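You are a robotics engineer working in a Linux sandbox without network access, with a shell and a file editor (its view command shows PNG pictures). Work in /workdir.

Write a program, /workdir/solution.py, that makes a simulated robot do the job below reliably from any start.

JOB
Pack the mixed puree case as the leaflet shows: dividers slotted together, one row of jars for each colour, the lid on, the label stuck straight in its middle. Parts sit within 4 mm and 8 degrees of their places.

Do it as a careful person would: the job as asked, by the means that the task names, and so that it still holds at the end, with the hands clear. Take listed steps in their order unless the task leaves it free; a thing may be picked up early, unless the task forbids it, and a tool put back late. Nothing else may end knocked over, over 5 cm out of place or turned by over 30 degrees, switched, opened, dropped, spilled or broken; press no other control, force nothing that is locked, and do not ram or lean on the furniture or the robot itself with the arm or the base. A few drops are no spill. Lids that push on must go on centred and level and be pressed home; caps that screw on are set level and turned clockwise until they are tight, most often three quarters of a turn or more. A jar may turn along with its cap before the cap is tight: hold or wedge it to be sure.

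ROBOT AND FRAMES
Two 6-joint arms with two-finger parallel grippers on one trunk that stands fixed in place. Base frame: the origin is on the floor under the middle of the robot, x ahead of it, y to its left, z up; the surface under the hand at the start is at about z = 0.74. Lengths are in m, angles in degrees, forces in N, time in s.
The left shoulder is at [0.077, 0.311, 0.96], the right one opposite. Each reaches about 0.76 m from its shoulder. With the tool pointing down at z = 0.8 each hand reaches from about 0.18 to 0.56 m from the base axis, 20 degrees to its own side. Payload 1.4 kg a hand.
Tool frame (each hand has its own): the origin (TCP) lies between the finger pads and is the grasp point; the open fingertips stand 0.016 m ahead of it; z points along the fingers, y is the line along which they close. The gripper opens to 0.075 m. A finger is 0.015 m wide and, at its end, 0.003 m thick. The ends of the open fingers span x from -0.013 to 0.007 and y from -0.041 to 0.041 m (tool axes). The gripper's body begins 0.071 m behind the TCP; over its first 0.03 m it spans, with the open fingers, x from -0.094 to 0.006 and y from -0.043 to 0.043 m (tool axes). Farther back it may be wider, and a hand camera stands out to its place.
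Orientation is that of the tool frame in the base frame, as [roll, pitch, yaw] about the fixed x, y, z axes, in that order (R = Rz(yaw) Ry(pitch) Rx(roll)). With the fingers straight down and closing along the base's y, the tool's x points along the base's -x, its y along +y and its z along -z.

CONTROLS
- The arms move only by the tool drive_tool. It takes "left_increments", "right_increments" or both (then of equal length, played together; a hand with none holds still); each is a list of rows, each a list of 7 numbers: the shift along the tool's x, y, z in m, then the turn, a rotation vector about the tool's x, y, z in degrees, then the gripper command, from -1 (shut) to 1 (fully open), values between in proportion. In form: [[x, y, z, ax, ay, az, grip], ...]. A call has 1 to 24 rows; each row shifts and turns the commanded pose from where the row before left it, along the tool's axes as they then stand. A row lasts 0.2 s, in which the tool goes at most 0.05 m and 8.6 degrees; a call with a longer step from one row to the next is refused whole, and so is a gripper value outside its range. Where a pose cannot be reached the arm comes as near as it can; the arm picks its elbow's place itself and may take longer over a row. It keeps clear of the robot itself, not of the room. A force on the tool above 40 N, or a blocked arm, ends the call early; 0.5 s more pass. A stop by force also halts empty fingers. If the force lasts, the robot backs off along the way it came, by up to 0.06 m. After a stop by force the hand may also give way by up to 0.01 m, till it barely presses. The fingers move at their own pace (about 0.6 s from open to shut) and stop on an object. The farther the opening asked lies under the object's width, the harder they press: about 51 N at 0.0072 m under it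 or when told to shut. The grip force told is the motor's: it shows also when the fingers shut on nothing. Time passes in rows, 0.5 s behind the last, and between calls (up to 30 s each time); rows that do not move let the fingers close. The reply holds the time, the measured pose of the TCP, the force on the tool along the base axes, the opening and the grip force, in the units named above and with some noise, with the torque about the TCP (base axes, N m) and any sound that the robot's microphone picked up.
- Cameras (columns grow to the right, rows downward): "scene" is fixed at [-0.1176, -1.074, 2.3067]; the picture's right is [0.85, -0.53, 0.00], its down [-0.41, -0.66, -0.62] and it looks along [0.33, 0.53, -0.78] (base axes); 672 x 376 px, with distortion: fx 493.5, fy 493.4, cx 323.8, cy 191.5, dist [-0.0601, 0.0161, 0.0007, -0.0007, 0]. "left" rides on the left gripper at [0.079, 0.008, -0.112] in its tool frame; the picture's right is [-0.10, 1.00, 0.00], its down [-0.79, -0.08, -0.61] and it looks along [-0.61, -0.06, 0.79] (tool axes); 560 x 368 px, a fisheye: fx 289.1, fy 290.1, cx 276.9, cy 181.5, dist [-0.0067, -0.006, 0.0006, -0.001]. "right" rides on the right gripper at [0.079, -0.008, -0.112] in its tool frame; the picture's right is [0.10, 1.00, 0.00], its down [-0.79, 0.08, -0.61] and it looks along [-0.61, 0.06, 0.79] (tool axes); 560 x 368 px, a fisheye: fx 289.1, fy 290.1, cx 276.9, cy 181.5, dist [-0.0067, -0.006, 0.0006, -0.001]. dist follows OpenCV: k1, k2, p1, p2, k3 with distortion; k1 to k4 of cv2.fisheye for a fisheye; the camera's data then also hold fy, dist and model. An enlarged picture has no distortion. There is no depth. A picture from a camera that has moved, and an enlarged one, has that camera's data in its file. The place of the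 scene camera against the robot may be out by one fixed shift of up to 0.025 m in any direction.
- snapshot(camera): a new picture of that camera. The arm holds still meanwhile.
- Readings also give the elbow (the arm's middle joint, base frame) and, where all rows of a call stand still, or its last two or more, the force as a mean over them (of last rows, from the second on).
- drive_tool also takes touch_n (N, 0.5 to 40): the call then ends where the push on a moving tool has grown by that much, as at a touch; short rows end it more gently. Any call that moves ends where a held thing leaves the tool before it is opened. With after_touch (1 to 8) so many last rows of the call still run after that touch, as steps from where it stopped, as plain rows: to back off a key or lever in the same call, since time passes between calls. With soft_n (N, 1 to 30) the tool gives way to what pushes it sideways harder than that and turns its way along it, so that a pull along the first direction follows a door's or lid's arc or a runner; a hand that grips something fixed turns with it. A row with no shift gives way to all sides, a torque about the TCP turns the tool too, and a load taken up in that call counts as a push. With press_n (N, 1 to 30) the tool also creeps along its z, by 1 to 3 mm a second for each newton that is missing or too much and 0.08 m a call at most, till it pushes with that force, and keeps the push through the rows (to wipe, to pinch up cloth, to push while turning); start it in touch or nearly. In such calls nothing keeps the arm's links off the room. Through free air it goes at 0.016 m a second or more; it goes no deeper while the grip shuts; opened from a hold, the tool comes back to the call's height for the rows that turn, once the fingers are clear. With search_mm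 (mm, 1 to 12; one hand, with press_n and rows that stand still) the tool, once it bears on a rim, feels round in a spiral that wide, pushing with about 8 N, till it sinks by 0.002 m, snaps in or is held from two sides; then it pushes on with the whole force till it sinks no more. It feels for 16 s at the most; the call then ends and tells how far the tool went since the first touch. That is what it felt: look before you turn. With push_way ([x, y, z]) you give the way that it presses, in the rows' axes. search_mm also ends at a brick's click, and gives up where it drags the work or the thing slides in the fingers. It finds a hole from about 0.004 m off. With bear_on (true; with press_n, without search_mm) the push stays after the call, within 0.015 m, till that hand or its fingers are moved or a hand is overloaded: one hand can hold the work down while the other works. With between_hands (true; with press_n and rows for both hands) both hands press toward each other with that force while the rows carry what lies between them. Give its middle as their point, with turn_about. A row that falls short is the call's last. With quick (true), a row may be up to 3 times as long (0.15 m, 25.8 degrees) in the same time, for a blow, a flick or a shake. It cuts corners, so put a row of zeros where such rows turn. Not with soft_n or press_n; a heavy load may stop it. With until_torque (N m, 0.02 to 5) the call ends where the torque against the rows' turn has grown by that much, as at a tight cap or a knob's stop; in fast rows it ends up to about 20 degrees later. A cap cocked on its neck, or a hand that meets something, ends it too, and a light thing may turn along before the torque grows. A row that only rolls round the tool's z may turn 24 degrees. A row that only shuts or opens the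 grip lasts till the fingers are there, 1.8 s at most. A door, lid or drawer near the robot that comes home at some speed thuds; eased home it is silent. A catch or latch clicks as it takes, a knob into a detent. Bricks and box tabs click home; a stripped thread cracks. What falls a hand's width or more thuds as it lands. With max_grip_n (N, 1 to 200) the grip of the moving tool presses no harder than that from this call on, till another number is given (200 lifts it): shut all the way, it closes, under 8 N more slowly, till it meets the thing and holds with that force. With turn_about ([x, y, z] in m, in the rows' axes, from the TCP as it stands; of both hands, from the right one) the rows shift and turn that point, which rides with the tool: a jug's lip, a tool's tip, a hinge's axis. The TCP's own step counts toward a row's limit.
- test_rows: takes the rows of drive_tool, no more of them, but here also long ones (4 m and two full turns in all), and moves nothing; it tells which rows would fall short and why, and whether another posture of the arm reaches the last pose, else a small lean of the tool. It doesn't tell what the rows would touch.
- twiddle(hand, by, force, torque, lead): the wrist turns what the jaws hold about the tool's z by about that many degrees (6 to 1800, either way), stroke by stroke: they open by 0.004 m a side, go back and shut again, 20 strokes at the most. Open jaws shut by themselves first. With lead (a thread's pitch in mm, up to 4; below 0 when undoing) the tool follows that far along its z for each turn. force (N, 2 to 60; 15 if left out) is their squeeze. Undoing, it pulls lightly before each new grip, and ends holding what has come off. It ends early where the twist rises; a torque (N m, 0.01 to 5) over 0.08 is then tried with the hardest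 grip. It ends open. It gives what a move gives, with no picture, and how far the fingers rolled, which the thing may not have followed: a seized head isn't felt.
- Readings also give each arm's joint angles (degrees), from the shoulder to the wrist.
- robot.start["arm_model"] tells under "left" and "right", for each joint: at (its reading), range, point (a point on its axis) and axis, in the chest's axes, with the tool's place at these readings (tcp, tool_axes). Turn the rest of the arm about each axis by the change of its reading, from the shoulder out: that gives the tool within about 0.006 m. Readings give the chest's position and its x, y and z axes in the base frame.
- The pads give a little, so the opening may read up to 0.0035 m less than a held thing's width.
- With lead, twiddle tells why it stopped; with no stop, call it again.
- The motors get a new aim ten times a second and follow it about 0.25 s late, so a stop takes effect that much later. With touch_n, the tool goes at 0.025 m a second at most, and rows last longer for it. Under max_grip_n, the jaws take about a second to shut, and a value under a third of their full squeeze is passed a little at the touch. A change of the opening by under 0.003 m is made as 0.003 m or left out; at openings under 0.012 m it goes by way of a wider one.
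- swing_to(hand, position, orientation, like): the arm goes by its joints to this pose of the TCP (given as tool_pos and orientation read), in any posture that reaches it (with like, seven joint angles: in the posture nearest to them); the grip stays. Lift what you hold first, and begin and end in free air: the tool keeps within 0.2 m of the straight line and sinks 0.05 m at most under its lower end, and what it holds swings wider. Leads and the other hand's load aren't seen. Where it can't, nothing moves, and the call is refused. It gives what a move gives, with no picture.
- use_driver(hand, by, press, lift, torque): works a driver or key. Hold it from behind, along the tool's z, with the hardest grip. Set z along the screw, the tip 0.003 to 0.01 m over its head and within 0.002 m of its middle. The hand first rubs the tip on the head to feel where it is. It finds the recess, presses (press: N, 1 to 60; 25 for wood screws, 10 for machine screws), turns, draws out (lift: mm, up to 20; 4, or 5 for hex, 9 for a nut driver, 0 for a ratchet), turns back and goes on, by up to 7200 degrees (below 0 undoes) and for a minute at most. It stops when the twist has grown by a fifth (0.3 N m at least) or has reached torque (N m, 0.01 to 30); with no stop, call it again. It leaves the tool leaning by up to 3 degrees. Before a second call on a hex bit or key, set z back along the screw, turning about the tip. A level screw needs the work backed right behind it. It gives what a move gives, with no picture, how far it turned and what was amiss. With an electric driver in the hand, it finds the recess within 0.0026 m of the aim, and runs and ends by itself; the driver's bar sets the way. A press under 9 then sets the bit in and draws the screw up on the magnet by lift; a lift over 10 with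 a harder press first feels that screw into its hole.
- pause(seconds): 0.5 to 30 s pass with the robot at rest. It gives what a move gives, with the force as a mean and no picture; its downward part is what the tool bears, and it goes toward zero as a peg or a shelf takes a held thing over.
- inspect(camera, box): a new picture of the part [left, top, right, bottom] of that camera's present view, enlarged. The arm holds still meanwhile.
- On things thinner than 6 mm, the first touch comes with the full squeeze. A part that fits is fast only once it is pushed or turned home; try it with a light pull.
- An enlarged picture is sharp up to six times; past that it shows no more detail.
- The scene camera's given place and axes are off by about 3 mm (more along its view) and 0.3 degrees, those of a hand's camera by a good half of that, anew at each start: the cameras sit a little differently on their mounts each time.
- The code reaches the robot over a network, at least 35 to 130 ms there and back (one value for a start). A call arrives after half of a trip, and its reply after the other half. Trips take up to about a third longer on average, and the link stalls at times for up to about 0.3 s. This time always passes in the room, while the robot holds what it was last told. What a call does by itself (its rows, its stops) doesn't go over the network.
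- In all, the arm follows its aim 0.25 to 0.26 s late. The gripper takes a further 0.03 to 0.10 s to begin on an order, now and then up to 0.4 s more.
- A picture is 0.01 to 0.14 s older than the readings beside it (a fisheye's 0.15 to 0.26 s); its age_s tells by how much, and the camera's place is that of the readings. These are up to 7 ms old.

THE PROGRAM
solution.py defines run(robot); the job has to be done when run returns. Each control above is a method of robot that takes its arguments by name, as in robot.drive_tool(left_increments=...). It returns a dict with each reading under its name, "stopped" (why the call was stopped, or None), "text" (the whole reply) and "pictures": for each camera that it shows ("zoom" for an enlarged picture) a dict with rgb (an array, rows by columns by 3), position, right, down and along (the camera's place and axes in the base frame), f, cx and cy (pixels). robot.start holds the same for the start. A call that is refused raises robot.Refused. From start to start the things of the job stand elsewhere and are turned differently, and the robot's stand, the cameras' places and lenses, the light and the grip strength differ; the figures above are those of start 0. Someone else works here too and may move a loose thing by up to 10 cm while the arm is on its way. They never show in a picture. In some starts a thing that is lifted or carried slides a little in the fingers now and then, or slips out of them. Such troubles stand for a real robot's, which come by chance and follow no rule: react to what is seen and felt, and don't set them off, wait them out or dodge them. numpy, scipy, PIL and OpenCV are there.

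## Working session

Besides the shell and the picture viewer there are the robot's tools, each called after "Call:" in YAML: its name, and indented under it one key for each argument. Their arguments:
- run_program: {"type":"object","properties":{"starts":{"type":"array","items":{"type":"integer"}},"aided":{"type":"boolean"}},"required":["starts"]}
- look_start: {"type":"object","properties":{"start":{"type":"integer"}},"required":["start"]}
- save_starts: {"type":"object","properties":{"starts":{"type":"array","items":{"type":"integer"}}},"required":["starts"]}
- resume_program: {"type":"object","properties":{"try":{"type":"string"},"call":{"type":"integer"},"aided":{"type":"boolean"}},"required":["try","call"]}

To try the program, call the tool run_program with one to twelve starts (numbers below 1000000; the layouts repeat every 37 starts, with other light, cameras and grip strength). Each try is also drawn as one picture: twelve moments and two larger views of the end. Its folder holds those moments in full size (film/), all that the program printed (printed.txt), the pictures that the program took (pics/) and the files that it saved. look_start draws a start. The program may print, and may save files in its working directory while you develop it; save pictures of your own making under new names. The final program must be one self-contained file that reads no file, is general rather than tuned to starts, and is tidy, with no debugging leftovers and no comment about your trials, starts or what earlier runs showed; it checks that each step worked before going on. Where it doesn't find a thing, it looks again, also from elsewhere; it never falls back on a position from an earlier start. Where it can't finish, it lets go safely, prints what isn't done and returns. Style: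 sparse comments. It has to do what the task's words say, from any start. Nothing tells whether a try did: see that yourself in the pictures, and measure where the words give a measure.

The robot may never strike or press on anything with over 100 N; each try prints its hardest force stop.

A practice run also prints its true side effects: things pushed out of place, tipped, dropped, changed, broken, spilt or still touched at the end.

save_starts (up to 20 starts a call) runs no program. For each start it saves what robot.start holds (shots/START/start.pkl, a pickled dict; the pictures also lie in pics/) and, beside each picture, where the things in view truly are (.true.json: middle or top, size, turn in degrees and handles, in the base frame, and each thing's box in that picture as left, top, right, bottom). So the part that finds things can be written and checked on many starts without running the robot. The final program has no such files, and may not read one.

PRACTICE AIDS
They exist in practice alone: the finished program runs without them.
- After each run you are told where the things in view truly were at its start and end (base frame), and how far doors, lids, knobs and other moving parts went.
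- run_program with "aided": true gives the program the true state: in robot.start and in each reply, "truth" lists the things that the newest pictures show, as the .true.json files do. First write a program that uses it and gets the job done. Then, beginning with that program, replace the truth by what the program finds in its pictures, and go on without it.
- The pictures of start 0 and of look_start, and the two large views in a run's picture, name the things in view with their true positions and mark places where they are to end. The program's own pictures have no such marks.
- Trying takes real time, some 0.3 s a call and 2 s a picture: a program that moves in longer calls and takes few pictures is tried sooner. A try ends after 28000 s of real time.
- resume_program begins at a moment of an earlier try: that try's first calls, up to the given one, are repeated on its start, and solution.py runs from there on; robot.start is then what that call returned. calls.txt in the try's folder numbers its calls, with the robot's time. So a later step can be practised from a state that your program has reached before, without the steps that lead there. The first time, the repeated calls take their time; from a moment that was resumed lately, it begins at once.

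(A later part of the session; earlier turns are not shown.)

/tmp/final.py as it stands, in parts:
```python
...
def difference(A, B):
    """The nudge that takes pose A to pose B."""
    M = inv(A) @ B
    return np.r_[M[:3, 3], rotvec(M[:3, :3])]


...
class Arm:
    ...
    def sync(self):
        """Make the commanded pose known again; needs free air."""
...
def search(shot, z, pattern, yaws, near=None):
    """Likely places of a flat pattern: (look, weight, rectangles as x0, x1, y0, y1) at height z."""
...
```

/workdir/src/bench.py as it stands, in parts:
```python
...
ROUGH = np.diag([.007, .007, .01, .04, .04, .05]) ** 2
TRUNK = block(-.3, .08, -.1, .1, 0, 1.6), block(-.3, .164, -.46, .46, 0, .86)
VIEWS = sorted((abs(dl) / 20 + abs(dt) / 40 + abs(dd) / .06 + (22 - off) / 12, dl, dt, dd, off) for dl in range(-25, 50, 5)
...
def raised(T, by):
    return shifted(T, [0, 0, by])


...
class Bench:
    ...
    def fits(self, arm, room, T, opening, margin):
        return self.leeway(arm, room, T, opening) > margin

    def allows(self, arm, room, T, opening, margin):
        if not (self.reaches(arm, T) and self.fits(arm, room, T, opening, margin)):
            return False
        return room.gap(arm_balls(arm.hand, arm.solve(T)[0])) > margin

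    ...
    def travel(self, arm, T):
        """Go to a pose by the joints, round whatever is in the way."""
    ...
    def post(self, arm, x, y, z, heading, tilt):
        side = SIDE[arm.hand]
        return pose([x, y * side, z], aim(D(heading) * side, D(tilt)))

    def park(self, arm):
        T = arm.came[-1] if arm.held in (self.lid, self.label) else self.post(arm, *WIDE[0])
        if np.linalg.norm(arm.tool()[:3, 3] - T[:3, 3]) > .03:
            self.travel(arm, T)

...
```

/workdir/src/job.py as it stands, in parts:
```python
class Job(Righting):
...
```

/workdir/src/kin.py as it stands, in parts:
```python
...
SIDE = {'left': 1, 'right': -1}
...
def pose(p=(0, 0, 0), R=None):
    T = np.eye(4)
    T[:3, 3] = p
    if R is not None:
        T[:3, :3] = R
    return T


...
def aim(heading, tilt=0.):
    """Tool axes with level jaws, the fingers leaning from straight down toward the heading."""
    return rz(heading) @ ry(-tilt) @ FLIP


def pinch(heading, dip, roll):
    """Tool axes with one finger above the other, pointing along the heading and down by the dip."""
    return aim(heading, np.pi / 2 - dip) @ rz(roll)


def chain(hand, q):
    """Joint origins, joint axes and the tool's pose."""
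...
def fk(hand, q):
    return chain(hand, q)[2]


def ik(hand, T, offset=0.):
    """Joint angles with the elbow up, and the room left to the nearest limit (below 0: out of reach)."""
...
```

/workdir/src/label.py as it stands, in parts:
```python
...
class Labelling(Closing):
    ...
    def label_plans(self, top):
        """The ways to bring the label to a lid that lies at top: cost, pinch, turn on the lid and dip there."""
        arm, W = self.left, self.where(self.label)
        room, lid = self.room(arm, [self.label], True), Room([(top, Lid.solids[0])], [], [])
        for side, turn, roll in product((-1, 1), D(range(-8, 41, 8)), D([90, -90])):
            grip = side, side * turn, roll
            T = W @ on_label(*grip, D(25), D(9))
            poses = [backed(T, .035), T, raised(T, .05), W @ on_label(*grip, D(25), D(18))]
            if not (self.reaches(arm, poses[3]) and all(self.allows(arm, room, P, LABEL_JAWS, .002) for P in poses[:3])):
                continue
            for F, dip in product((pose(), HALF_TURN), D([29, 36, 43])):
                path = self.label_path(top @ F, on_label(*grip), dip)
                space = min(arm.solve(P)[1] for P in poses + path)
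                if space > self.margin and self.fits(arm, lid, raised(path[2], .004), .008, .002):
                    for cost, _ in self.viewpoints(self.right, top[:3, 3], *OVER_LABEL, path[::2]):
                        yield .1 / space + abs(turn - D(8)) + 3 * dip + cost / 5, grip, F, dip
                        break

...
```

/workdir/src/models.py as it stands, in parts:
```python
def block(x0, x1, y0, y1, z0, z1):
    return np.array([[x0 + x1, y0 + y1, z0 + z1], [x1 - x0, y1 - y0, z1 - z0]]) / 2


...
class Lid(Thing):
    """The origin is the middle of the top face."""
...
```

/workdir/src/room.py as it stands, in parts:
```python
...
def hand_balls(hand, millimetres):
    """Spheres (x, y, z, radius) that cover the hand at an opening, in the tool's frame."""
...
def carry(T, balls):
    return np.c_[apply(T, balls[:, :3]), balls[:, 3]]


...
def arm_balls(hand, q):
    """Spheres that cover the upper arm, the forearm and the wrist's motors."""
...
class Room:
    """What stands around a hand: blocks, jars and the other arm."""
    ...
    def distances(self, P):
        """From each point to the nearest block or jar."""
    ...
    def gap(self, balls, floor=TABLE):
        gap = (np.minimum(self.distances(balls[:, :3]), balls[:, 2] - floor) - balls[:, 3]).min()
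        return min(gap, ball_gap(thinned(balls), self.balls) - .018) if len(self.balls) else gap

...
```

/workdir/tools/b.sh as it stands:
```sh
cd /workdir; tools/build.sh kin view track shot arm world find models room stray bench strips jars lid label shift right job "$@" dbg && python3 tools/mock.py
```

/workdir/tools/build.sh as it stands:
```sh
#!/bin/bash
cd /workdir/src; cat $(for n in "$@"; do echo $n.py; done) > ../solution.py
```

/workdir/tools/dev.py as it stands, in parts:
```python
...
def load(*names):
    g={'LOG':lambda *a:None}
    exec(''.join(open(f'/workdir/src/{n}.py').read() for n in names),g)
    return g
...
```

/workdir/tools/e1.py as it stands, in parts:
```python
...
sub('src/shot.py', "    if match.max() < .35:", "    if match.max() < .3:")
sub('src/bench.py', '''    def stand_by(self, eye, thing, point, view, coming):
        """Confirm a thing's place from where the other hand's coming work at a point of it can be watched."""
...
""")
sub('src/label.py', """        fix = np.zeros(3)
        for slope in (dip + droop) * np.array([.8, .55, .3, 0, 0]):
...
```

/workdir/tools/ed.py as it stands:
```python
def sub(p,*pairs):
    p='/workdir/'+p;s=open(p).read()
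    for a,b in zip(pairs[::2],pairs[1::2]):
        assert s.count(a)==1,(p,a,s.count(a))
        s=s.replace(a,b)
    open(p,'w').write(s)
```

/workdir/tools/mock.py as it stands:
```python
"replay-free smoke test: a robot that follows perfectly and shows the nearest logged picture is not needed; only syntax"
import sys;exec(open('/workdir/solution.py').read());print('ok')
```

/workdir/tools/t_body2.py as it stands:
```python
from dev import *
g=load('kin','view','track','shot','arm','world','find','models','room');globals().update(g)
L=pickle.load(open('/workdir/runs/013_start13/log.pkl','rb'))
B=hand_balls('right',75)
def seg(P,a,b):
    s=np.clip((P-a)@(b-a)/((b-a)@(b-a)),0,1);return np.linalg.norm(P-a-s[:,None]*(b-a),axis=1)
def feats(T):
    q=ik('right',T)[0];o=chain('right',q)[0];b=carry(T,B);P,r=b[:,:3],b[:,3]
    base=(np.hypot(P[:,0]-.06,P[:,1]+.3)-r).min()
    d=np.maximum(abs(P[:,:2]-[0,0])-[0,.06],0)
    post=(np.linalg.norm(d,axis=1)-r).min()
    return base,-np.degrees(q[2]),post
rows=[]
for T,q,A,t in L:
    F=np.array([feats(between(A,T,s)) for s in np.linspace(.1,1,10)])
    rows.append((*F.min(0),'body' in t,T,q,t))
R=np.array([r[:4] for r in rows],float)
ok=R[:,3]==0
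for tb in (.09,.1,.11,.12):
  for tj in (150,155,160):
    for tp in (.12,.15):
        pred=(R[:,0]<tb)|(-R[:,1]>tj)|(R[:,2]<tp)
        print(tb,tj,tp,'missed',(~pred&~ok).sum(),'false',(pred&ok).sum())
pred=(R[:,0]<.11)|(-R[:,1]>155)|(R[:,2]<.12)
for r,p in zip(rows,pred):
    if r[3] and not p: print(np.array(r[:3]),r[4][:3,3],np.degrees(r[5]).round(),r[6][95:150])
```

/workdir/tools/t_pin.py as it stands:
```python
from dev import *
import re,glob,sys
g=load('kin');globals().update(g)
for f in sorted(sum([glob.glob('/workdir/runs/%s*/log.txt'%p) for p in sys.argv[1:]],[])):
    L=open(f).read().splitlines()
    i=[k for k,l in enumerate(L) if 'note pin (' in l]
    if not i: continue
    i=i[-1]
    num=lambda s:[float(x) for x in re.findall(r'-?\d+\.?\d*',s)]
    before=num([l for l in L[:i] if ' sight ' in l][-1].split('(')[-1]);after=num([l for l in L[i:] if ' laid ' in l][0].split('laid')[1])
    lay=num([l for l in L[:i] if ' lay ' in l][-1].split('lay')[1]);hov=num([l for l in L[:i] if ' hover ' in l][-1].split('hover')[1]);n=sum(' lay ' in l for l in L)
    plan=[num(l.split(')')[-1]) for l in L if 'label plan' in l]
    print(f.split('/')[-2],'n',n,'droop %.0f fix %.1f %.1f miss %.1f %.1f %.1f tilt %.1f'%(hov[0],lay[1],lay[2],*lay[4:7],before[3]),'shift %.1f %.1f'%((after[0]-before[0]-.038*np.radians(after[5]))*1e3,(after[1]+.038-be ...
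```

```bash
cd /workdir/tools; python t_pin.py 064 2>&1 | cut -c1-130; awk '/label plan/{f=1} f' ../runs/064_start91/log.txt | grep -vE " (cap|spot|sink|state|press|check|outlook) " | cut -c1-190 | head -70
```

```text
064_start57 n 6 droop 7 fix 1.2 1.7 miss 0.1 0.2 -0.2 tilt -6.5 shift 0.6 -3.2 final 0.4 0.0 [-1.0, -8.0]
064_start58 n 4 droop 8 fix 0.1 1.0 miss -0.4 0.2 -0.3 tilt -6.0 shift -0.2 -3.5 final 0.5 -1.2 [-1.0, -8.0]
064_start59 n 3 droop 8 fix 1.4 1.2 miss 0.4 -0.1 -0.2 tilt -7.5 shift 0.2 -3.3 final 0.4 -0.9 [-1.0, -8.0]
064_start60 n 4 droop 7 fix 0.6 0.3 miss -0.2 -0.1 0.1 tilt -6.5 shift 1.3 -1.8 final 0.9 0.5 [-1.0, -8.0]
064_start86 n 4 droop 7 fix -0.6 -1.0 miss 0.3 -0.2 -0.6 tilt -6.2 shift 0.8 -3.8 final 0.2 -0.6 [-1.0, -32.0]
064_start87 n 4 droop 8 fix -0.1 0.2 miss 0.0 -0.2 0.9 tilt -6.1 shift -0.2 -2.4 final -0.6 0.6 [-1.0, -24.0]
064_start88 n 3 droop 5 fix -0.4 -0.1 miss -0.8 -0.4 -0.3 tilt -6.1 shift 2.2 -1.7 final 2.0 0.8 [-1.0, -8.0]
064_start89 n 7 droop 8 fix -0.2 0.4 miss -0.2 0.2 -0.5 tilt -7.0 shift 2.5 -1.6 final 3.1 0.1 [-1.0, -8.0]
064_start90 n 5 droop 8 fix 1.4 0.5 miss 0.2 -0.3 -0.2 tilt -6.9 shift -0.3 -2.1 final -0.5 0.2 [-1.0, -8.0]
Traceback (most recent call last):
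  File "/workdir/tools/t_pin.py", line 10, in <module>
    before=num([l for l in L[:i] if ' sight ' in l][-1].split('(')[-1]);after=num([l for l in L[i:] if ' laid ' in l][0].split('la
                                                                                  ~~~~~~~~~~~~~~~~~~~~~~~~~~~~~~~~~~~^^^
IndexError: list index out of range
#154/938 note label plan (0.6911 0.2558 0.8158|[   0.     0.  -112.1]) 1 [ 8. 90. 29.]
#155/948 peel 0.006 [-1.9  0.6 -4. ]
#155/949 peel 0.012 [1.5 0.1 3.3]
#155/950 peel 0.018 [ 1.1 -0.1  1.9]
#155/951 peel 0.025 [-1.3  0.5 -5.2]
#155/952 peel 0.032 [-0.1  1.3 -0.7]
#155/953 peel 0.04 [-0.3  1.4 -0.9]
#157/960 sight n130/130 odd0.3 n69/82 odd1.6 (0.0006 0.0348 0.0127|[-35.   -1.9   1.6])
#157/967 hover 6.123 [-0.6 -0.1 -0.6]
#158/968 sight n127/127 odd0.4 n50/53 odd0.7 (0.0009 0.0370 0.0084|[-36.2  -2.3   1.2])
#158/975 hover 7.182 [ 0.1 -0.8 -2.5]
#159/976 sight n128/128 odd0.3 n53/53 odd0.3 (-0.0005 0.0385 0.0065|[-36.2  -1.9   1.7])
#159/979 hover 7.353 [-0.1  0.  -0.3]
#160/984 sight n129/129 odd0.4 n31/37 odd1.1 (-0.0013 0.0419 -0.0010|[-15.    0.1   0.5])
#160/984 lay 29.08 [0. 0. 0.] [ 0.5 -0.1  0.7]
#161/987 sight n130/130 odd0.4 n32/37 odd0.7 (-0.0003 0.0406 -0.0004|[-10.5   0.1   0.8])
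#161/987 lay 19.99 [ 0.3 -1.   0. ] [ 0.1 -0.4  0.6]
#161/989 text ["left hand out of reach, approached as far as the arm can: row 1 (row 1: the arm would meet the robot's body; short by 0.003 m and 1.0 degrees)"]
#161/989 stopped left a pose is out of reach
#161/989 note trouble a pose is out of reach
#163/1004 sight n131/135 odd0.3 n78/82 odd1.1 (-0.0024 0.0369 0.0188|[-30.2   1.3   0.1])
#163/1011 hover 8.296 [0.7 0.6 0.3]
#164/1012 sight n127/134 odd0.4 n53/53 odd0.5 (-0.0016 0.0375 0.0092|[-37.   -1.    1.5])
#164/1016 hover 7.948 [0.3 0.5 0.7]
#165/1017 sight n127/135 odd0.3 n53/53 odd0.3 (0.0004 0.0379 0.0036|[-36.8  -1.8   0.7])
#165/1018 hover 7.723 [-0.4 -0.2  0.5]
#166/1022 sight n128/133 odd0.4 n30/37 odd0.6 (-0.0007 0.0402 -0.0006|[-14.9  -0.   -0.1])
#166/1022 lay 29.38 [0. 0. 0.] [0.2 0.  0.3]
#167/1024 sight n129/136 odd0.3 n30/37 odd0.4 (-0.0003 0.0397 -0.0003|[-10.4  -0.   -0.1])
#167/1024 lay 20.2 [0.4 0.2 0. ] [0.5 0.4 0.4]
#168/1028 sight n129/137 odd0.4 n32/37 odd0.5 (0.0004 0.0399 -0.0002|[-6.1  0.   0. ])
#168/1028 lay 11 [0.3 0.6 0. ] [-0.5  0.4 -0.1]
#169/1034 sight n129/135 odd0.4 n31/37 odd0.5 (-0.0001 0.0398 -0.0002|[-6.   0.  -0.1])
#169/1034 lay 11 [0.4 0.7 0. ] [ 1.   0.5 -0.8]
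#169/1034 note pin (0.3509 -0.0829 0.8347|[-180.    16.  -143.3])
#169/1039 pinned [-1.4 -0.8  0.4]
#169/1040 text ["left hand out of reach, approached as far as the arm can: row 3 (row 3: the arm would meet the robot's body; short by 0.003 m and 1.0 degrees)"]
#169/1040 stopped left a pose is out of reach
#169/1040 note trouble a pose is out of reach
#170/1055 sight n114/114 odd0.4 None
#171/1057 sight n120/120 odd0.7 None
#172/1059 sight n137/137 odd0.5 None
#173/1063 note trouble the label is not seen on the lid
#175/1069 sight n127/130 odd0.6 n77/82 odd0.6 (0.0003 0.0377 0.0181|[-31.3  -0.1  -0.4])
#175/1070 hover 10.09 [-0.2  0.5 -0.6]
#176/1071 sight n126/126 odd0.6 n51/53 odd0.8 (0.0020 0.0386 0.0103|[-38.   -2.6   0.6])
#176/1078 hover 9.206 [0.7 0.1 0.5]
#177/1079 sight n126/126 odd0.5 n53/53 odd0.6 (-0.0017 0.0378 0.0041|[-38.2  -1.1   1.6])
#177/1084 hover 8.988 [ 0.5  0.2 -0. ]
#178/1088 sight n128/130 odd0.7 n32/37 odd0.5 (-0.0000 0.0401 -0.0005|[-15.7   0.    0. ])
#178/1088 lay 30.39 [0. 0. 0.] [-0.6 -0.4 -0. ]
#179/1090 sight n129/130 odd0.6 n32/37 odd0.7 (-0.0003 0.0406 -0.0005|[-11.   0.  -0.])
#179/1090 lay 20.89 [0.5 0.6 0. ] [ 0.3 -0.3  0.3]
#180/1093 sight n129/130 odd0.5 n36/37 odd0.8 (0.0002 0.0411 -0.0003|[-6.6  0.   0.2])
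#180/1093 lay 11 [0.5 0.8 0. ] [-0.3 -0.6 -0.1]
#180/1093 note pin (0.3508 -0.0826 0.8348|[-180.    16.  -143.2])
#180/1098 pinned [-0.6 -1.1  0.4]
#180/1099 text ["left hand out of reach, approached as far as the arm can: row 4 (row 4: the arm would meet the robot's body; short by 0.006 m and 2.0 degrees)"]
#180/1099 stopped left a pose is out of reach
#180/1099 note trouble a pose is out of reach
#181/1112 sight n116/116 odd1.2 None
#182/1114 sight n120/120 odd1.0 None
#183/1116 sight n136/136 odd0.9 None
#184/1120 note trouble the label is not seen on the lid
#186/1129 sight n126/126 odd0.4 n76/83 odd2.2 (0.0107 0.0426 0.0154|[-31.7  -3.4  -8.4])
#186/1136 hover 11.63 [-0.6 -0.7 -0.3]
#187/1137 sight n127/127 odd0.6 n51/53 odd1.1 (0.0010 0.0406 0.0115|[-38.6  -2.5   1.1])
#187/1140 hover 9.849 [-0.1 -0.3 -0.3]
#188/1141 sight n127/127 odd0.5 n53/53 odd0.2 (0.0002 0.0386 0.0047|[-38.7  -1.8   1.2])
#188/1148 hover 9.608 [-0.9 -0.6  0. ]
```

```bash
cd /workdir/tools; grep -l "would meet" ../runs/0[4-6]*/log.txt | wc -l; grep -c "would meet" ../runs/0[4-6]*/log.txt | grep -v ":0" | cut -c9-; grep -h "would meet" ../runs/0[4-6]*/log.txt | sed -E 's/.*(left|right) hand.*would meet ([^;]*);.*/\1 \2/' | sort | uniq -c; grep -E "note slide|note strain" ../runs/064_start91/log.txt | cut -c1-200; python - <<'EOF'
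import pickle,numpy as np
from dev import *
g=load('kin');globals().update(g)
np.set_printoptions(precision=3,suppress=True)
L=pickle.load(open('/workdir/runs/064_start91/log.pkl','rb'))
for k in (161,169,180):
    e=L['log'][k-1]
M=[m for m in L['moves'] if m['hand']=='left' and m['k'] in (160,161,168,169)]
for m in M[-3:]:
    o,a,T=chain('left',m['cmd']); print(m['k'],np.degrees(m['cmd']),'elbow',o[2],'wrist',o[3],'cross',o[4],'tcp',T[:3,3],T[:3,2], 'x',T[:3,0])
EOF
```

```text
10
043_start4/log.txt:2
043_start5/log.txt:1
044_start0/log.txt:1
046_start0/log.txt:1
050_start19/log.txt:1
051_start6/log.txt:2
058_start49/log.txt:7
059_start54/log.txt:1
061_start74/log.txt:1
064_start91/log.txt:5
      5 left the other arm
     13 left the robot's body
      1 right the other arm
      3 right the robot's body
#25/62 note slide right (0.4470 -0.1295 0.7400|[ 0.   0.  87.9]) (0.3224 -0.0695 0.7400|[ 0.  0. 64.]) (0.0516 0.0860 0.0771|[180.  16. 180.])
#146/880 note strain 1.477
169 [-78.994  17.225 109.031  11.366 141.873 -55.392] elbow [0.079 0.204 1.212] wrist [ 0.123 -0.025  1.116] cross [ 0.133 -0.074  1.061] tcp [ 0.289 -0.076  0.989] [ 0.852 -0.258 -0.456] x [0.335 0.937 0.095]
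169 [-78.948  14.909 105.847  16.832 141.873 -55.392] elbow [0.077 0.214 1.215] wrist [ 0.123 -0.023  1.141] cross [ 0.133 -0.072  1.087] tcp [ 0.289 -0.074  1.015] [ 0.852 -0.258 -0.456] x [0.335 0.938 0.095]
169 [ 30.183  -0.881  95.652  76.251  88.825 -24.395] elbow [0.074 0.308 1.224] wrist [0.289 0.433 1.263] cross [0.299 0.439 1.19 ] tcp [0.28  0.445 1.019] [ 0.145  0.061 -0.988] x [-0.984 -0.095 -0.15 ]
```

View /workdir/runs/064_start91/film.png

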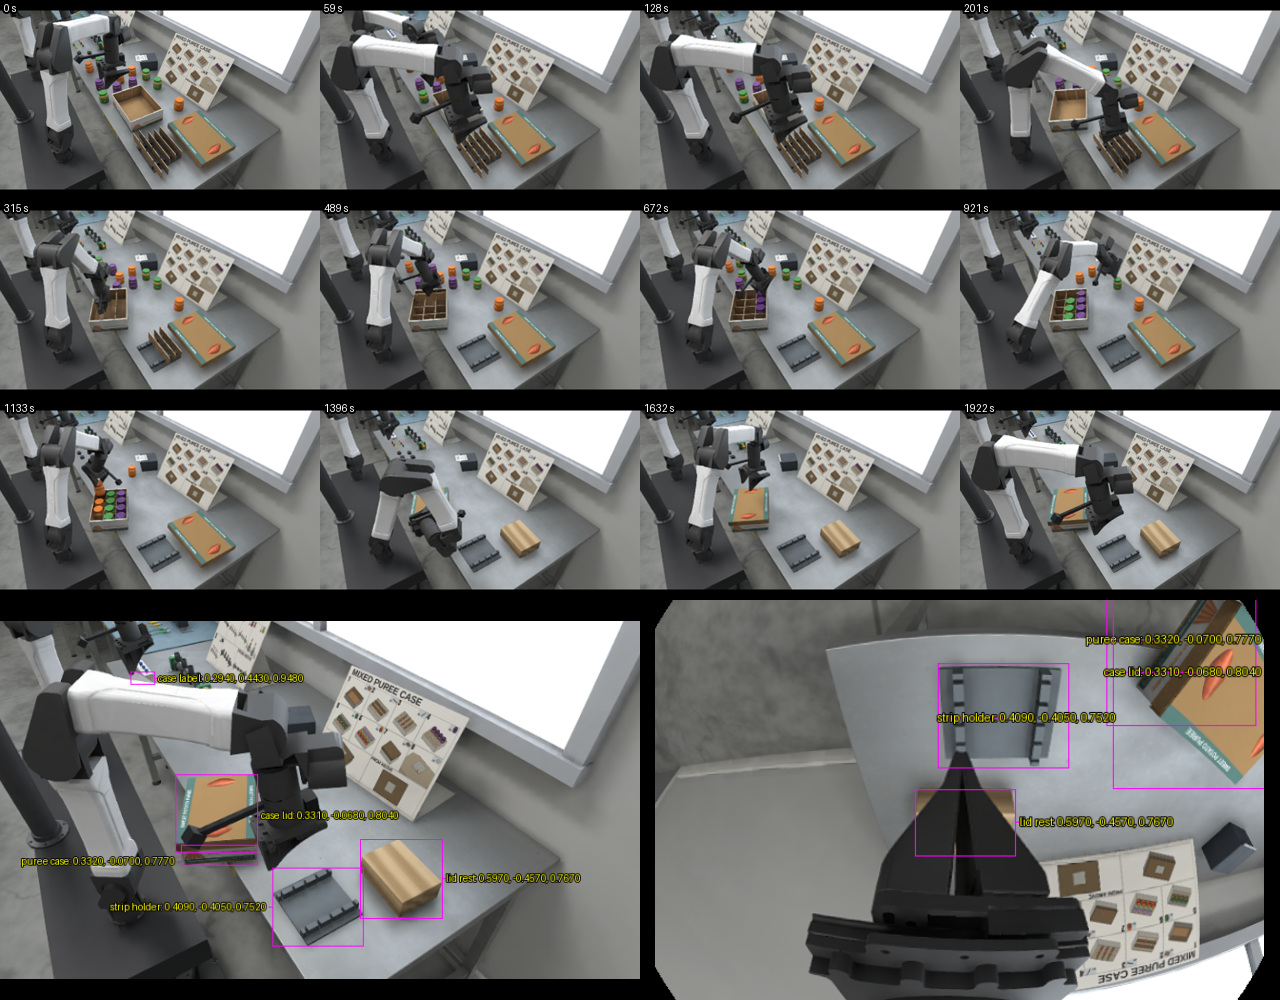

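```bash
cd /workdir; cat src/xb.py | head -50; grep -h "would meet the robot" runs/05[1-9]*/log.txt runs/06*/log.txt | cut -c1-170 | sort | uniq | head -20
```

```text
import pickle
np.set_printoptions(precision=4,suppress=True,linewidth=160)
D=np.radians
def rd(r,h):
    return pose(r[h+'_tool_pos'],Rot.from_euler('xyz',r[h+'_orientation'],degrees=True).as_matrix())
def rows_to(A,B,grip,step=0.04,turn=8):
    rv=rotvec(A[:3,:3].T@B[:3,:3])
    d=B[:3,3]-A[:3,3]
    n=int(max(1,np.ceil(np.linalg.norm(d)/step),np.ceil(np.degrees(np.linalg.norm(rv))/turn)))
    out=[];R=A[:3,:3]
    for i in range(n):
        out.append([*(R.T@d/n),*np.degrees(rv/n),grip]);R=R@rotmat(rv/n)
    return [[float(x) for x in r] for r in out]
def err(A,B):
    return (B[:3,3]-A[:3,3])*1000,np.degrees(rotvec(B[:3,:3]@A[:3,:3].T))
class Bot:
    def __init__(s,robot):
        s.r=robot;s.last=robot.start;s.cmd={h:rd(robot.start,h) for h in('left','right')};s.grip={'left':1,'right':1};s.log=[]
    def go(s,h,T,grip=None,step=0.04,still=2,**k):
        if grip is not None: s.grip[h]=grip
        q,room=ik(h,T)
        if room<0: print('UNREACH',h,T[:3,3],np.degrees(q));return None
        rows=rows_to(s.cmd[h],T,s.grip[h],step)+[[0,0,0,0,0,0,s.grip[h]]]*still
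        while rows:
            r=s.r.drive_tool(**{h+'_increments':rows[:24]},**k);rows=rows[24:]
        s.last=r;s.cmd[h]=T
        print('go',h,T[:3,3],'dq',np.round(np.degrees(ik(h,rd(r,h))[0]-q),2),np.round(err(T,rd(r,h))[0],1),r[h+'_wrist_force'],r[h+'_opening'],r['stopped'],r['clock'])
        s.log.append(('go',h,T,rd(r,h)))
        return r
    def pic(s,cam,box=None):
        r=s.r.snapshot(camera=cam) if box is None else s.r.inspect(camera=cam,box=[int(v) for v in box])
        p=r['pictures'][cam if box is None else 'zoom']
        s.log.append(('pic',cam,p,rd(s.last,cam) if cam!='scene' else None,r.get('truth')))
        return p
    def scene_at(s,P,half):
        c=s.r.start['pictures']['scene'];d=np.array(P)-c['position'];z=d@c['along']
        u=c['cx']+c['f']*(d@c['right'])/z;v=c['cy']+c['f']*(d@c['down'])/z;w=c['f']*half/z
        return s.pic('scene',[max(0,u-w*1.7),max(0,v-w),min(672,u+w*1.7),min(376,v+w)])
    def save(s):
        pickle.dump(s.log,open('log.pkl','wb'))
#106/608 text ["left hand out of reach, approached as far as the arm can: row 5 (row 5: the arm would meet the robot's body; short by 0.005 m and 0.0 degrees)"]
#122/652 text ["left hand out of reach, approached as far as the arm can: row 5 (row 5: the arm would meet the robot's body; short by 0.007 m and 1.0 degrees)"]
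#138/696 text ["left hand out of reach, approached as far as the arm can: row 5 (row 5: the arm would meet the robot's body; short by 0.008 m and 0.0 degrees)"]
#149/972 text ["left hand out of reach, approached as far as the arm can: row 9 (row 9: the arm would meet the robot's body; short by 0.003 m and 0.0 degrees)"]
#160/752 text ["left hand out of reach, approached as far as the arm can: row 5 (row 5: the arm would meet the robot's body; short by 0.006 m and 1.0 degrees)"]
#161/989 text ["left hand out of reach, approached as far as the arm can: row 1 (row 1: the arm would meet the robot's body; short by 0.003 m and 1.0 degrees)"]
#169/1040 text ["left hand out of reach, approached as far as the arm can: row 3 (row 3: the arm would meet the robot's body; short by 0.003 m and 1.0 degrees)"]
#180/1099 text ["left hand out of reach, approached as far as the arm can: row 4 (row 4: the arm would meet the robot's body; short by 0.006 m and 2.0 degrees)"]
#182/808 text ["left hand out of reach, approached as far as the arm can: row 5 (row 5: the arm would meet the robot's body; short by 0.006 m and 0.0 degrees)"]
#191/1168 text ["left hand out of reach, approached as far as the arm can: row 1 (row 1: the arm would meet the robot's body; short by 0.007 m and 1.0 degrees)"]
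#200/1235 text ["left hand out of reach, approached as far as the arm can: row 4 (row 4: the arm would meet the robot's body; short by 0.005 m and 1.0 degrees)"]
#204/864 text ["left hand out of reach, approached as far as the arm can: row 5 (row 5: the arm would meet the robot's body; short by 0.006 m and 0.0 degrees)"]
#226/920 text ["left hand out of reach, approached as far as the arm can: row 5 (row 5: the arm would meet the robot's body; short by 0.004 m and 0.0 degrees)"]
```

```bash
cd /workdir; cat > src/xk.py <<'EOF'


def run(robot):
    job = Job(robot)
    rng = np.random.default_rng(1)
    room = Room([(pose(), s) for s in TRUNK], [], [])
    out = []
    for arm in (job.left, job.right):
        job.park(arm.partner)
        job.travel(arm, job.post(arm, .3, .1, 1., -12, 20))
        arm.sync()
        a = ik(arm.hand, arm.cmd)[0]
        n = 0
        while n < 330:
            P = rng.uniform([.15, -.25, .77], [.42, .2, 1.05]) * [1, SIDE[arm.hand], 1]
            h = rng.uniform(-1.8, 1.8)
            R = pinch(h, rng.uniform(.15, .8), rng.choice([1, -1]) * np.pi / 2) if rng.random() < .5 else aim(h, rng.uniform(0, 1.1))
            b, space = ik(arm.hand, pose(P, R))
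            if space < .03: continue
            balls = np.r_[carry(pose(P, R), hand_balls(arm.hand, 75)), arm_balls(arm.hand, b)]
            if not -.05 < room.gap(balls, 0) < .05: continue
            n += 1
            qs = [a + (b - a) * s for s in 1 - (1 - np.arange(1, 25) / 24) ** 1.5]
            rows, at = [], arm.cmd
            for q in qs:
                T = fk(arm.hand, q); d = difference(at, T); at = T
                rows.append([*map(float, d[:3]), *map(float, np.degrees(d[3:])), 1.])
            try: text = robot.test_rows(**{arm.hand + '_increments': rows})['text']
            except robot.Refused as e: text = 'REFUSED ' + str(e)
            out.append((arm.hand, qs, text))
        job.park(arm)
    pickle.dump(out, open('body.pkl', 'wb'))
EOF
tools/b.sh xk
```

```text
ok
```

Call:
run_program:
  starts: [91]
  aided: true

```text
start 91: the program ran to its end; ended at 79 s after 669 calls; force stops 0; side effects: none; picture: runs/065_start91/film.png
truly, at the start (base frame, m): puree case middle [0.452, -0.128, 0.777], turned -92.0 degrees; long divider strip middle [0.349, -0.405, 0.772], turned -90.0 degrees; long divider strip middle [0.379, -0.405, 0.772], turned -90.0 degrees; short divider strip middle [0.409, -0.405, 0.773], turned -90.0 degrees; short divider strip middle [0.439, -0.405, 0.773], turned -90.0 degrees; short divider strip middle [0.469, -0.405, 0.773], turned -90.0 degrees; puree jar middle [0.373, 0.402, 0.774], turned -24.0 degrees; puree jar middle [0.593, 0.196, 0.774], turned 162.0 degrees; puree jar middle [0.493, 0.168, 0.774], turned 66.0 degrees; puree jar middle [0.655, -0.227, 0.774], turned 132.0 degrees; puree jar middle [0.454, 0.425, 0.774], turned -77.0 degrees; puree jar middle [0.66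, -0.008, 0.774], turned 6.0 degrees; puree jar middle [0.65, 0.111, 0.774], turned -72.0 degrees; puree jar middle [0.338, 0.047, 0.774], turned 143.0 degrees; puree jar middle [0.495, 0.282, 0.774], turned 68.0 degrees; puree jar middle [0.362, 0.171, 0.774], turned -59.0 degrees
truly, at the end (base frame, m): puree case middle [0.452, -0.128, 0.777], turned -92.0 degrees; long divider strip middle [0.349, -0.405, 0.772], turned -90.0 degrees; long divider strip middle [0.379, -0.405, 0.772], turned -90.0 degrees; short divider strip middle [0.409, -0.405, 0.773], turned -90.0 degrees; short divider strip middle [0.439, -0.405, 0.773], turned -90.0 degrees; short divider strip middle [0.469, -0.405, 0.773], turned -90.0 degrees; puree jar middle [0.373, 0.402, 0.774], turned -24.0 degrees; puree jar middle [0.593, 0.196, 0.774], turned 162.0 degrees; puree jar middle [0.493, 0.168, 0.774], turned 66.0 degrees; puree jar middle [0.655, -0.227, 0.774], turned 132.0 degrees; puree jar middle [0.454, 0.425, 0.774], turned -77.0 degrees; puree jar middle [0.66, -0.008, 0.774], turned 6.0 degrees; puree jar middle [0.65, 0.111, 0.774], turned -72.0 degrees; puree jar middle [0.338, 0.047, 0.774], turned 143.0 degrees; puree jar middle [0.495, 0.282, 0.774], turned 68.0 degrees; puree jar middle [0.362, 0.171, 0.774], turned -59.0 degrees
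```

```bash
cd /workdir/tools; ./b.sh x3; python - <<'EOF'
import pickle,re,collections
O=pickle.load(open('/workdir/runs/065_start91/body.pkl','rb'))
print(collections.Counter(re.sub(r'[\d.]+','N',t)[:110] for h,q,t in O).most_common(6))
print([t for h,q,t in O if 'meet' in t][0][:700])
EOF
cat dev.py | head -30
```

```text
ok
[('every row is in reach', 565), ("right hand would fall short: row N, N (row N: the arm would meet the robot's body; short by N m and N degrees;", 10), ("right hand would fall short: row N, N, N, N, N (row N: the arm would meet the robot's body; short by N m and N", 9), ("left hand would fall short: row N, N, N, N, N, N (row N: the arm would meet the robot's body; short by N m and", 8), ("left hand would fall short: row N, N, N, N, N, N, N, N (row N: the arm would meet the robot's body; short by N", 7), ("left hand would fall short: row N, N, N, N, N (row N: the arm would meet the robot's body; short by N m and N ", 6)]
left hand would fall short: row 19, 20, 21, 22, 23 (row 19: the arm would meet the robot's body; short by 0.005 m and 1.0 degrees; no clear posture reaches the last pose from here; it does with the tool turned by [-7.0, 13.0, 0.0] degrees about the base axes)
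import sys,pickle,json,glob
import numpy as np,cv2
from PIL import Image
np.set_printoptions(precision=3,suppress=True,linewidth=200)
def load(*names):
    g={'LOG':lambda *a:None}
    exec(''.join(open(f'/workdir/src/{n}.py').read() for n in names),g)
    return g
def grid(ims,cols,out='/tmp/m.png',scale=1):
    ims=[cv2.resize(i,None,fx=scale,fy=scale,interpolation=cv2.INTER_AREA if scale<1 else cv2.INTER_CUBIC) if scale!=1 else i for i in ims]
    ims=[np.dstack([i]*3) if i.ndim==2 else i for i in ims]
    h=max(i.shape[0] for i in ims);w=max(i.shape[1] for i in ims)
    W=np.zeros((h*((len(ims)+cols-1)//cols),w*cols,3),np.uint8)
    for k,i in enumerate(ims): W[k//cols*h:k//cols*h+i.shape[0],k%cols*w:k%cols*w+i.shape[1]]=np.clip(i,0,255)
    Image.fromarray(W).save(out)
def dots(im,uv,col=(255,0,255),s=1):
    for u,v in np.asarray(uv).reshape(-1,2):
        u=int(round((u+.5)*s-.5));v=int(round((v+.5)*s-.5))
        if 0<=u<im.shape[1] and 0<=v<im.shape[0]: im[v:v+2,u:u+2]=col
    return im
class FakeArm:
    def __init__(s,hand,mount): s.hand,s.mount,s.err,s.q,s.play,s.opening=hand,mount,np.zeros(18),np.zeros(6),np.zeros(6),.075
    def link(s): return s.q
    def tool(s):
        T=np.eye(4);T[2,3]=50;return T
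    @property
    def partner(s):
        p=FakeArm('left' if s.hand=='right' else 'right',None);p.q=np.array([2.5 if p.hand=='left' else -2.5,0,1.5,1.5,1.5,0]);return p
    def moved_to(s,q): pass
    told_mount=np.eye(4)
```

```bash
cd /workdir/tools; cat > t_body.py <<'EOF'
from dev import *
import re
g=load(*'kin view track shot arm world find models room stray bench'.split());globals().update(g)
O=pickle.load(open('/workdir/runs/065_start91/body.pkl','rb'))
def balls(h,q): return np.r_[carry(fk(h,q),hand_balls(h,75)),arm_balls(h,q)]
hit,free=[],[]
for h,qs,t in O:
    m=re.search(r'\(row (\d+): the arm would meet the robot',t)
    if m:
        k=int(m[1]); hit.append((h,qs[k-1])); 
        if k>3: free.append((h,qs[k-4]))
    elif 'every row' in t: free.append((h,qs[-1]))
if __name__=='__main__':
    print(len(hit),len(free))
    for name,S in (('hit',hit),('free',free)):
        G=np.array([[Room([(pose(),s)],[],[]).gap(balls(h,q),0) for s in TRUNK] for h,q in S])*1e3
        print(name,np.percentile(G.min(1),[0,5,25,50,75,95,100]))
        if name=='hit':
            for (h,q),gg in list(zip(S,G))[::4]:
                B=balls(h,q);s=TRUNK[int(np.argmin(gg))];d=Room([(pose(),s)],[],[]).distances(B[:,:3])-B[:,3];i=np.argmin(d)
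                print(h,np.round(gg),i-len(B),B[i])
    L=pickle.load(open('/workdir/runs/064_start91/log.pkl','rb'))
    for m in [m for m in L['moves'] if m['hand']=='left' and m['k'] in (160,161,168)][-4:]:
        print('91',np.round([Room([(pose(),s)],[],[]).gap(balls('left',m['cmd']),0)*1e3 for s in TRUNK]))
EOF
python t_body.py
```

```text
93 658
hit [-44.339 -22.087 -17.119 -10.491  -4.165   2.24    8.483]
left [ 30. -18.] -19 [ 0.167 -0.092  0.862  0.022]
left [ -8. -12.] -19 [0.097 0.085 0.87  0.022]
left [-13.  -6.] -10 [0.111 0.091 1.138 0.044]
left [ 19. -15.] -20 [ 0.133 -0.04   0.865  0.02 ]
left [48.  4.] -119 [0.166 0.097 0.863 0.   ]
left [-10.  -8.] -10 [0.105 0.123 1.168 0.044]
left [-22.  -5.] -19 [0.08  0.007 0.994 0.022]
left [ 61. -10.] -19 [ 0.163 -0.017  0.872  0.022]
left [56. -2.] -359 [0.162 0.098 0.855 0.   ]
left [36. -6.] -315 [ 0.158 -0.068  0.853  0.   ]
left [17.  2.] -127 [ 0.166 -0.076  0.86   0.   ]
left [99.  8.] -372 [0.17  0.143 0.866 0.   ]
left [-3. -5.] -279 [ 0.159 -0.119  0.849  0.   ]
right [-5. -2.] -11 [ 0.11  -0.125  1.074  0.044]
right [-24.  -4.] -19 [0.078 0.087 0.908 0.022]
right [ 17. -10.] -4 [ 0.174 -0.028  0.892  0.044]
right [-44.  -6.] -19 [ 0.058 -0.069  0.882  0.022]
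right [ 54. -19.] -19 [ 0.159 -0.123  0.863  0.022]
right [ 53. -15.] -19 [0.171 0.078 0.86  0.022]
right [-20.  -7.] -19 [0.082 0.097 0.889 0.022]
right [ 21. -19.] -4 [ 0.159 -0.078  0.885  0.044]
right [39. -4.] -241 [ 0.16  -0.043  0.85   0.   ]
right [ 26. -13.] -20 [ 0.128 -0.13   0.867  0.02 ]
right [  2. -13.] -20 [0.15  0.121 0.867 0.02 ]
free [-49.513 -32.651  -2.991  11.825  29.604  45.812  49.877]
91 [-17. -11.]
91 [-17. -10.]
91 [-17.  -8.]
91 [-16.  -7.]
```

```bash
cd /workdir/tools; cat > /tmp/t.py <<'EOF'
from t_body import *
import collections
def parts(h,q):
    B=balls(h,q);n=len(B)
    groups={'fingers':slice(0,n-13-7-98),'body':slice(n-13-7-98,n-20),'cam':slice(n-20,n-15),'flange':slice(n-15,n-13),'upper':slice(n-13,n-9),'fore':slice(n-9,n-3),'motors':slice(n-3,n)}
    return {(k,i):(Room([(pose(),s)],[],[]).distances(B[v,:3])-B[v,3]).min()*1e3 for k,v in groups.items() for i,s in enumerate(TRUNK)}
H=[parts(*x) for x in hit];F=[parts(*x) for x in free]
for k in H[0]:
    f=np.array([p[k] for p in F]); hh=[p[k] for p in H if min(p,key=p.get)==k]
    print(k,'free min',np.round(np.sort(f)[[0,2,6]]),'hits',len(hh),np.round(np.sort(hh)[::-1][:6]))
EOF
PYTHONPATH=. python /tmp/t.py
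```

```text
Traceback (most recent call last):
  File "/tmp/t.py", line 1, in <module>
    from t_body import *
  File "/workdir/tools/t_body.py", line 1, in <module>
    from dev import *
  File "/workdir/tools/dev.py", line 2, in <module>
    import numpy as np,cv2
ModuleNotFoundError: No module named 'cv2'
```

```bash
cd /workdir/tools; cp /tmp/t.py t_body2.py; python t_body2.py
```

```text
('fingers', 0) free min [-7. -2. 11.] hits 0 []
('fingers', 1) free min [-3. -2. -1.] hits 32 [8. 6. 4. 3. 3. 2.]
('body', 0) free min [-17.  -7.   6.] hits 0 []
('body', 1) free min [-24.  -7.   9.] hits 1 [-3.]
('cam', 0) free min [-50. -44. -41.] hits 7 [ -6. -18. -20. -21. -22. -24.]
('cam', 1) free min [-27. -17. -10.] hits 31 [-10. -10. -10. -10. -10. -10.]
('flange', 0) free min [-40. -38. -24.] hits 0 []
('flange', 1) free min [-9. -9. -4.] hits 6 [-14. -17. -19. -21. -22. -22.]
('upper', 0) free min [-43. -34. -25.] hits 4 [ -5.  -6. -10. -13.]
('upper', 1) free min [75. 79. 85.] hits 0 []
('fore', 0) free min [-49. -47. -41.] hits 7 [ -3. -10. -10. -14. -20. -22.]
('fore', 1) free min [-9.  1.  7.] hits 3 [-10. -11. -19.]
('motors', 0) free min [-46. -36. -31.] hits 0 []
('motors', 1) free min [ 0. 11. 23.] hits 2 [-20. -20.]
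```

```bash
cd /workdir/tools; cat > t_body3.py <<'EOF'
from t_body import *
plate=Room([(pose(),TRUNK[1])],[],[])
HB=[balls(*x) for x in hit];FB=[balls(*x) for x in free]
HB=[B for B in HB if plate.gap(B,0)>9e-3 or (plate.gap(B,0)>-.009 and Room([(pose(),TRUNK[0])],[],[]).gap(B,0)<plate.gap(B,0))]
col=Room([(pose(),TRUNK[0])],[],[])
for B in HB:
    d=col.distances(B[:,:3])-B[:,3];i=np.argmin(d);print('hit',i-len(B),B[i],round(d[i]*1e3),round(plate.gap(B,0)*1e3))
rows=[]
for B in FB:
    d=col.distances(B[:,:3])-B[:,3];i=np.argmin(d);rows.append((d[i],i-len(B),B[i]))
for d,i,b in sorted(rows,key=lambda r:r[0])[:14]: print('free',i,b,round(d*1e3))
EOF
python t_body3.py
```

```text
hit -9 [0.118 0.116 1.193 0.044] -3 2
hit -10 [0.111 0.091 1.138 0.044] -13 -6
hit -9 [0.112 0.112 1.205 0.044] -10 -7
hit -7 [0.087 0.088 1.118 0.044] -37 1
hit -10 [0.105 0.123 1.168 0.044] -10 -8
hit -19 [0.08  0.007 0.994 0.022] -22 -5
hit -19 [0.084 0.074 0.93  0.022] -18 -7
hit -9 [0.104 0.1   1.196 0.044] -20 -2
hit -7 [0.105 0.116 1.136 0.044] -14 0
hit -19 [ 0.081 -0.069  0.901  0.022] -21 -5
hit -19 [ 0.096 -0.031  0.92   0.022] -6 -5
hit -8 [0.102 0.091 1.182 0.044] -22 -6
hit -11 [ 0.11  -0.125  1.074  0.044] -5 -2
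hit -19 [0.078 0.087 0.908 0.022] -24 -4
hit -10 [ 0.117 -0.105  1.15   0.044] -6 -5
hit -19 [ 0.058 -0.069  0.882  0.022] -44 -6
hit -19 [0.082 0.097 0.889 0.022] -20 -7
hit -9 [ 0.114 -0.082  1.193  0.044] -10 -2
free -20 [0.05  0.069 0.973 0.02 ] -50
free -5 [ 0.075 -0.07   1.133  0.044] -49
free -9 [0.076 0.063 1.201 0.044] -48
free -4 [0.077 0.082 1.235 0.044] -47
free -2 [0.063 0.089 1.16  0.035] -46
free -19 [0.056 0.075 0.986 0.022] -46
free -19 [ 0.058 -0.051  0.932  0.022] -44
free -7 [ 0.081 -0.078  1.182  0.044] -43
free -10 [0.081 0.088 1.141 0.044] -43
free -19 [ 0.059 -0.03   0.924  0.022] -43
free -9 [ 0.082 -0.101  1.211  0.044] -42
free -9 [0.083 0.089 1.211 0.044] -41
free -19 [0.061 0.079 1.081 0.022] -41
free -20 [0.05  0.079 0.912 0.02 ] -41
```

```bash
cd /workdir/tools; cat > /tmp/e.py <<'EOF'
from ed import sub
sub('src/bench.py', "block(-.3, .08, -.1, .1, 0, 1.6)", "block(-.3, .05, -.1, .1, 0, 1.6)")
sub('src/label.py', '''        room, lid = self.room(arm, [self.label], True), Room([(top, Lid.solids[0])], [], [])
''', '''        room, lid = self.room(arm, [self.label], True), Room([(top, Lid.solids[0])], [], [])
        trunk = Room([(pose(), solid) for solid in TRUNK], [], [])
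''', '''                if space > self.margin and self.fits(arm, lid, raised(path[2], .004), .008, .002):
''', '''                if (space > self.margin and self.fits(arm, lid, raised(path[2], .004), .008, .002)
                        and all(self.allows(arm, trunk, P, .012, self.margin / 12) for P in path[2:])):
''')
EOF
PYTHONPATH=. python /tmp/e.py; ./b.sh x3; sed -n 75,100p sim.py | cut -c1-220; ls ../layouts | head -50 | tr '\n' ' '
```

```text
ok
        return True
    def count(self,shots,*a,**o):
        for j in self.jars:
            if j not in self.standing and j not in self.packed: self.stand(j,L[j.name])
        return True
    Bench.__init__,Bench.picture,Bench.check,Bench.spot,Bench.count_jars=new,picture,lambda *a,**k:True,spot,count
    if os.path.exists('/workdir/tools/stubs.py'): exec(open('/workdir/tools/stubs.py').read(),g)
    t=time.time();log=[];old=g['LOG'];g['LOG']=lambda *a:(log.append(a),old(*a))
    try: (run(robot,L) if run else g['run'](robot));out='ok'
    except Exception as e: out=traceback.format_exc()[-900:] if verbose else repr(e)+' '+'>'.join(f.name for f in traceback.extract_tb(e.__traceback__)[2:])
    Bench.__init__=init;g['LOG']=old
    drops=[round(a[5][2]*1e3) for a in log if a[0]=='direct']
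    print(start,np.round(L['case'][:2,3]*1e3),round(np.degrees(yaw_of(L['case']))),out,'| calls',robot.calls,'pics',robot.pics,'detours',sum(a[0]=='detour' for a in log),*[a[2] for a in log if a[:2]==('note','trouble')],
if __name__=='__main__':
    for s in [int(a) for a in sys.argv[1:] if a!='-v']: simulate(s)
0.pkl 1.pkl 10.pkl 11.pkl 12.pkl 13.pkl 14.pkl 15.pkl 16.pkl 17.pkl 18.pkl 19.pkl 2.pkl 3.pkl 4.pkl 5.pkl 6.pkl 7.pkl 8.pkl 9.pkl 
```

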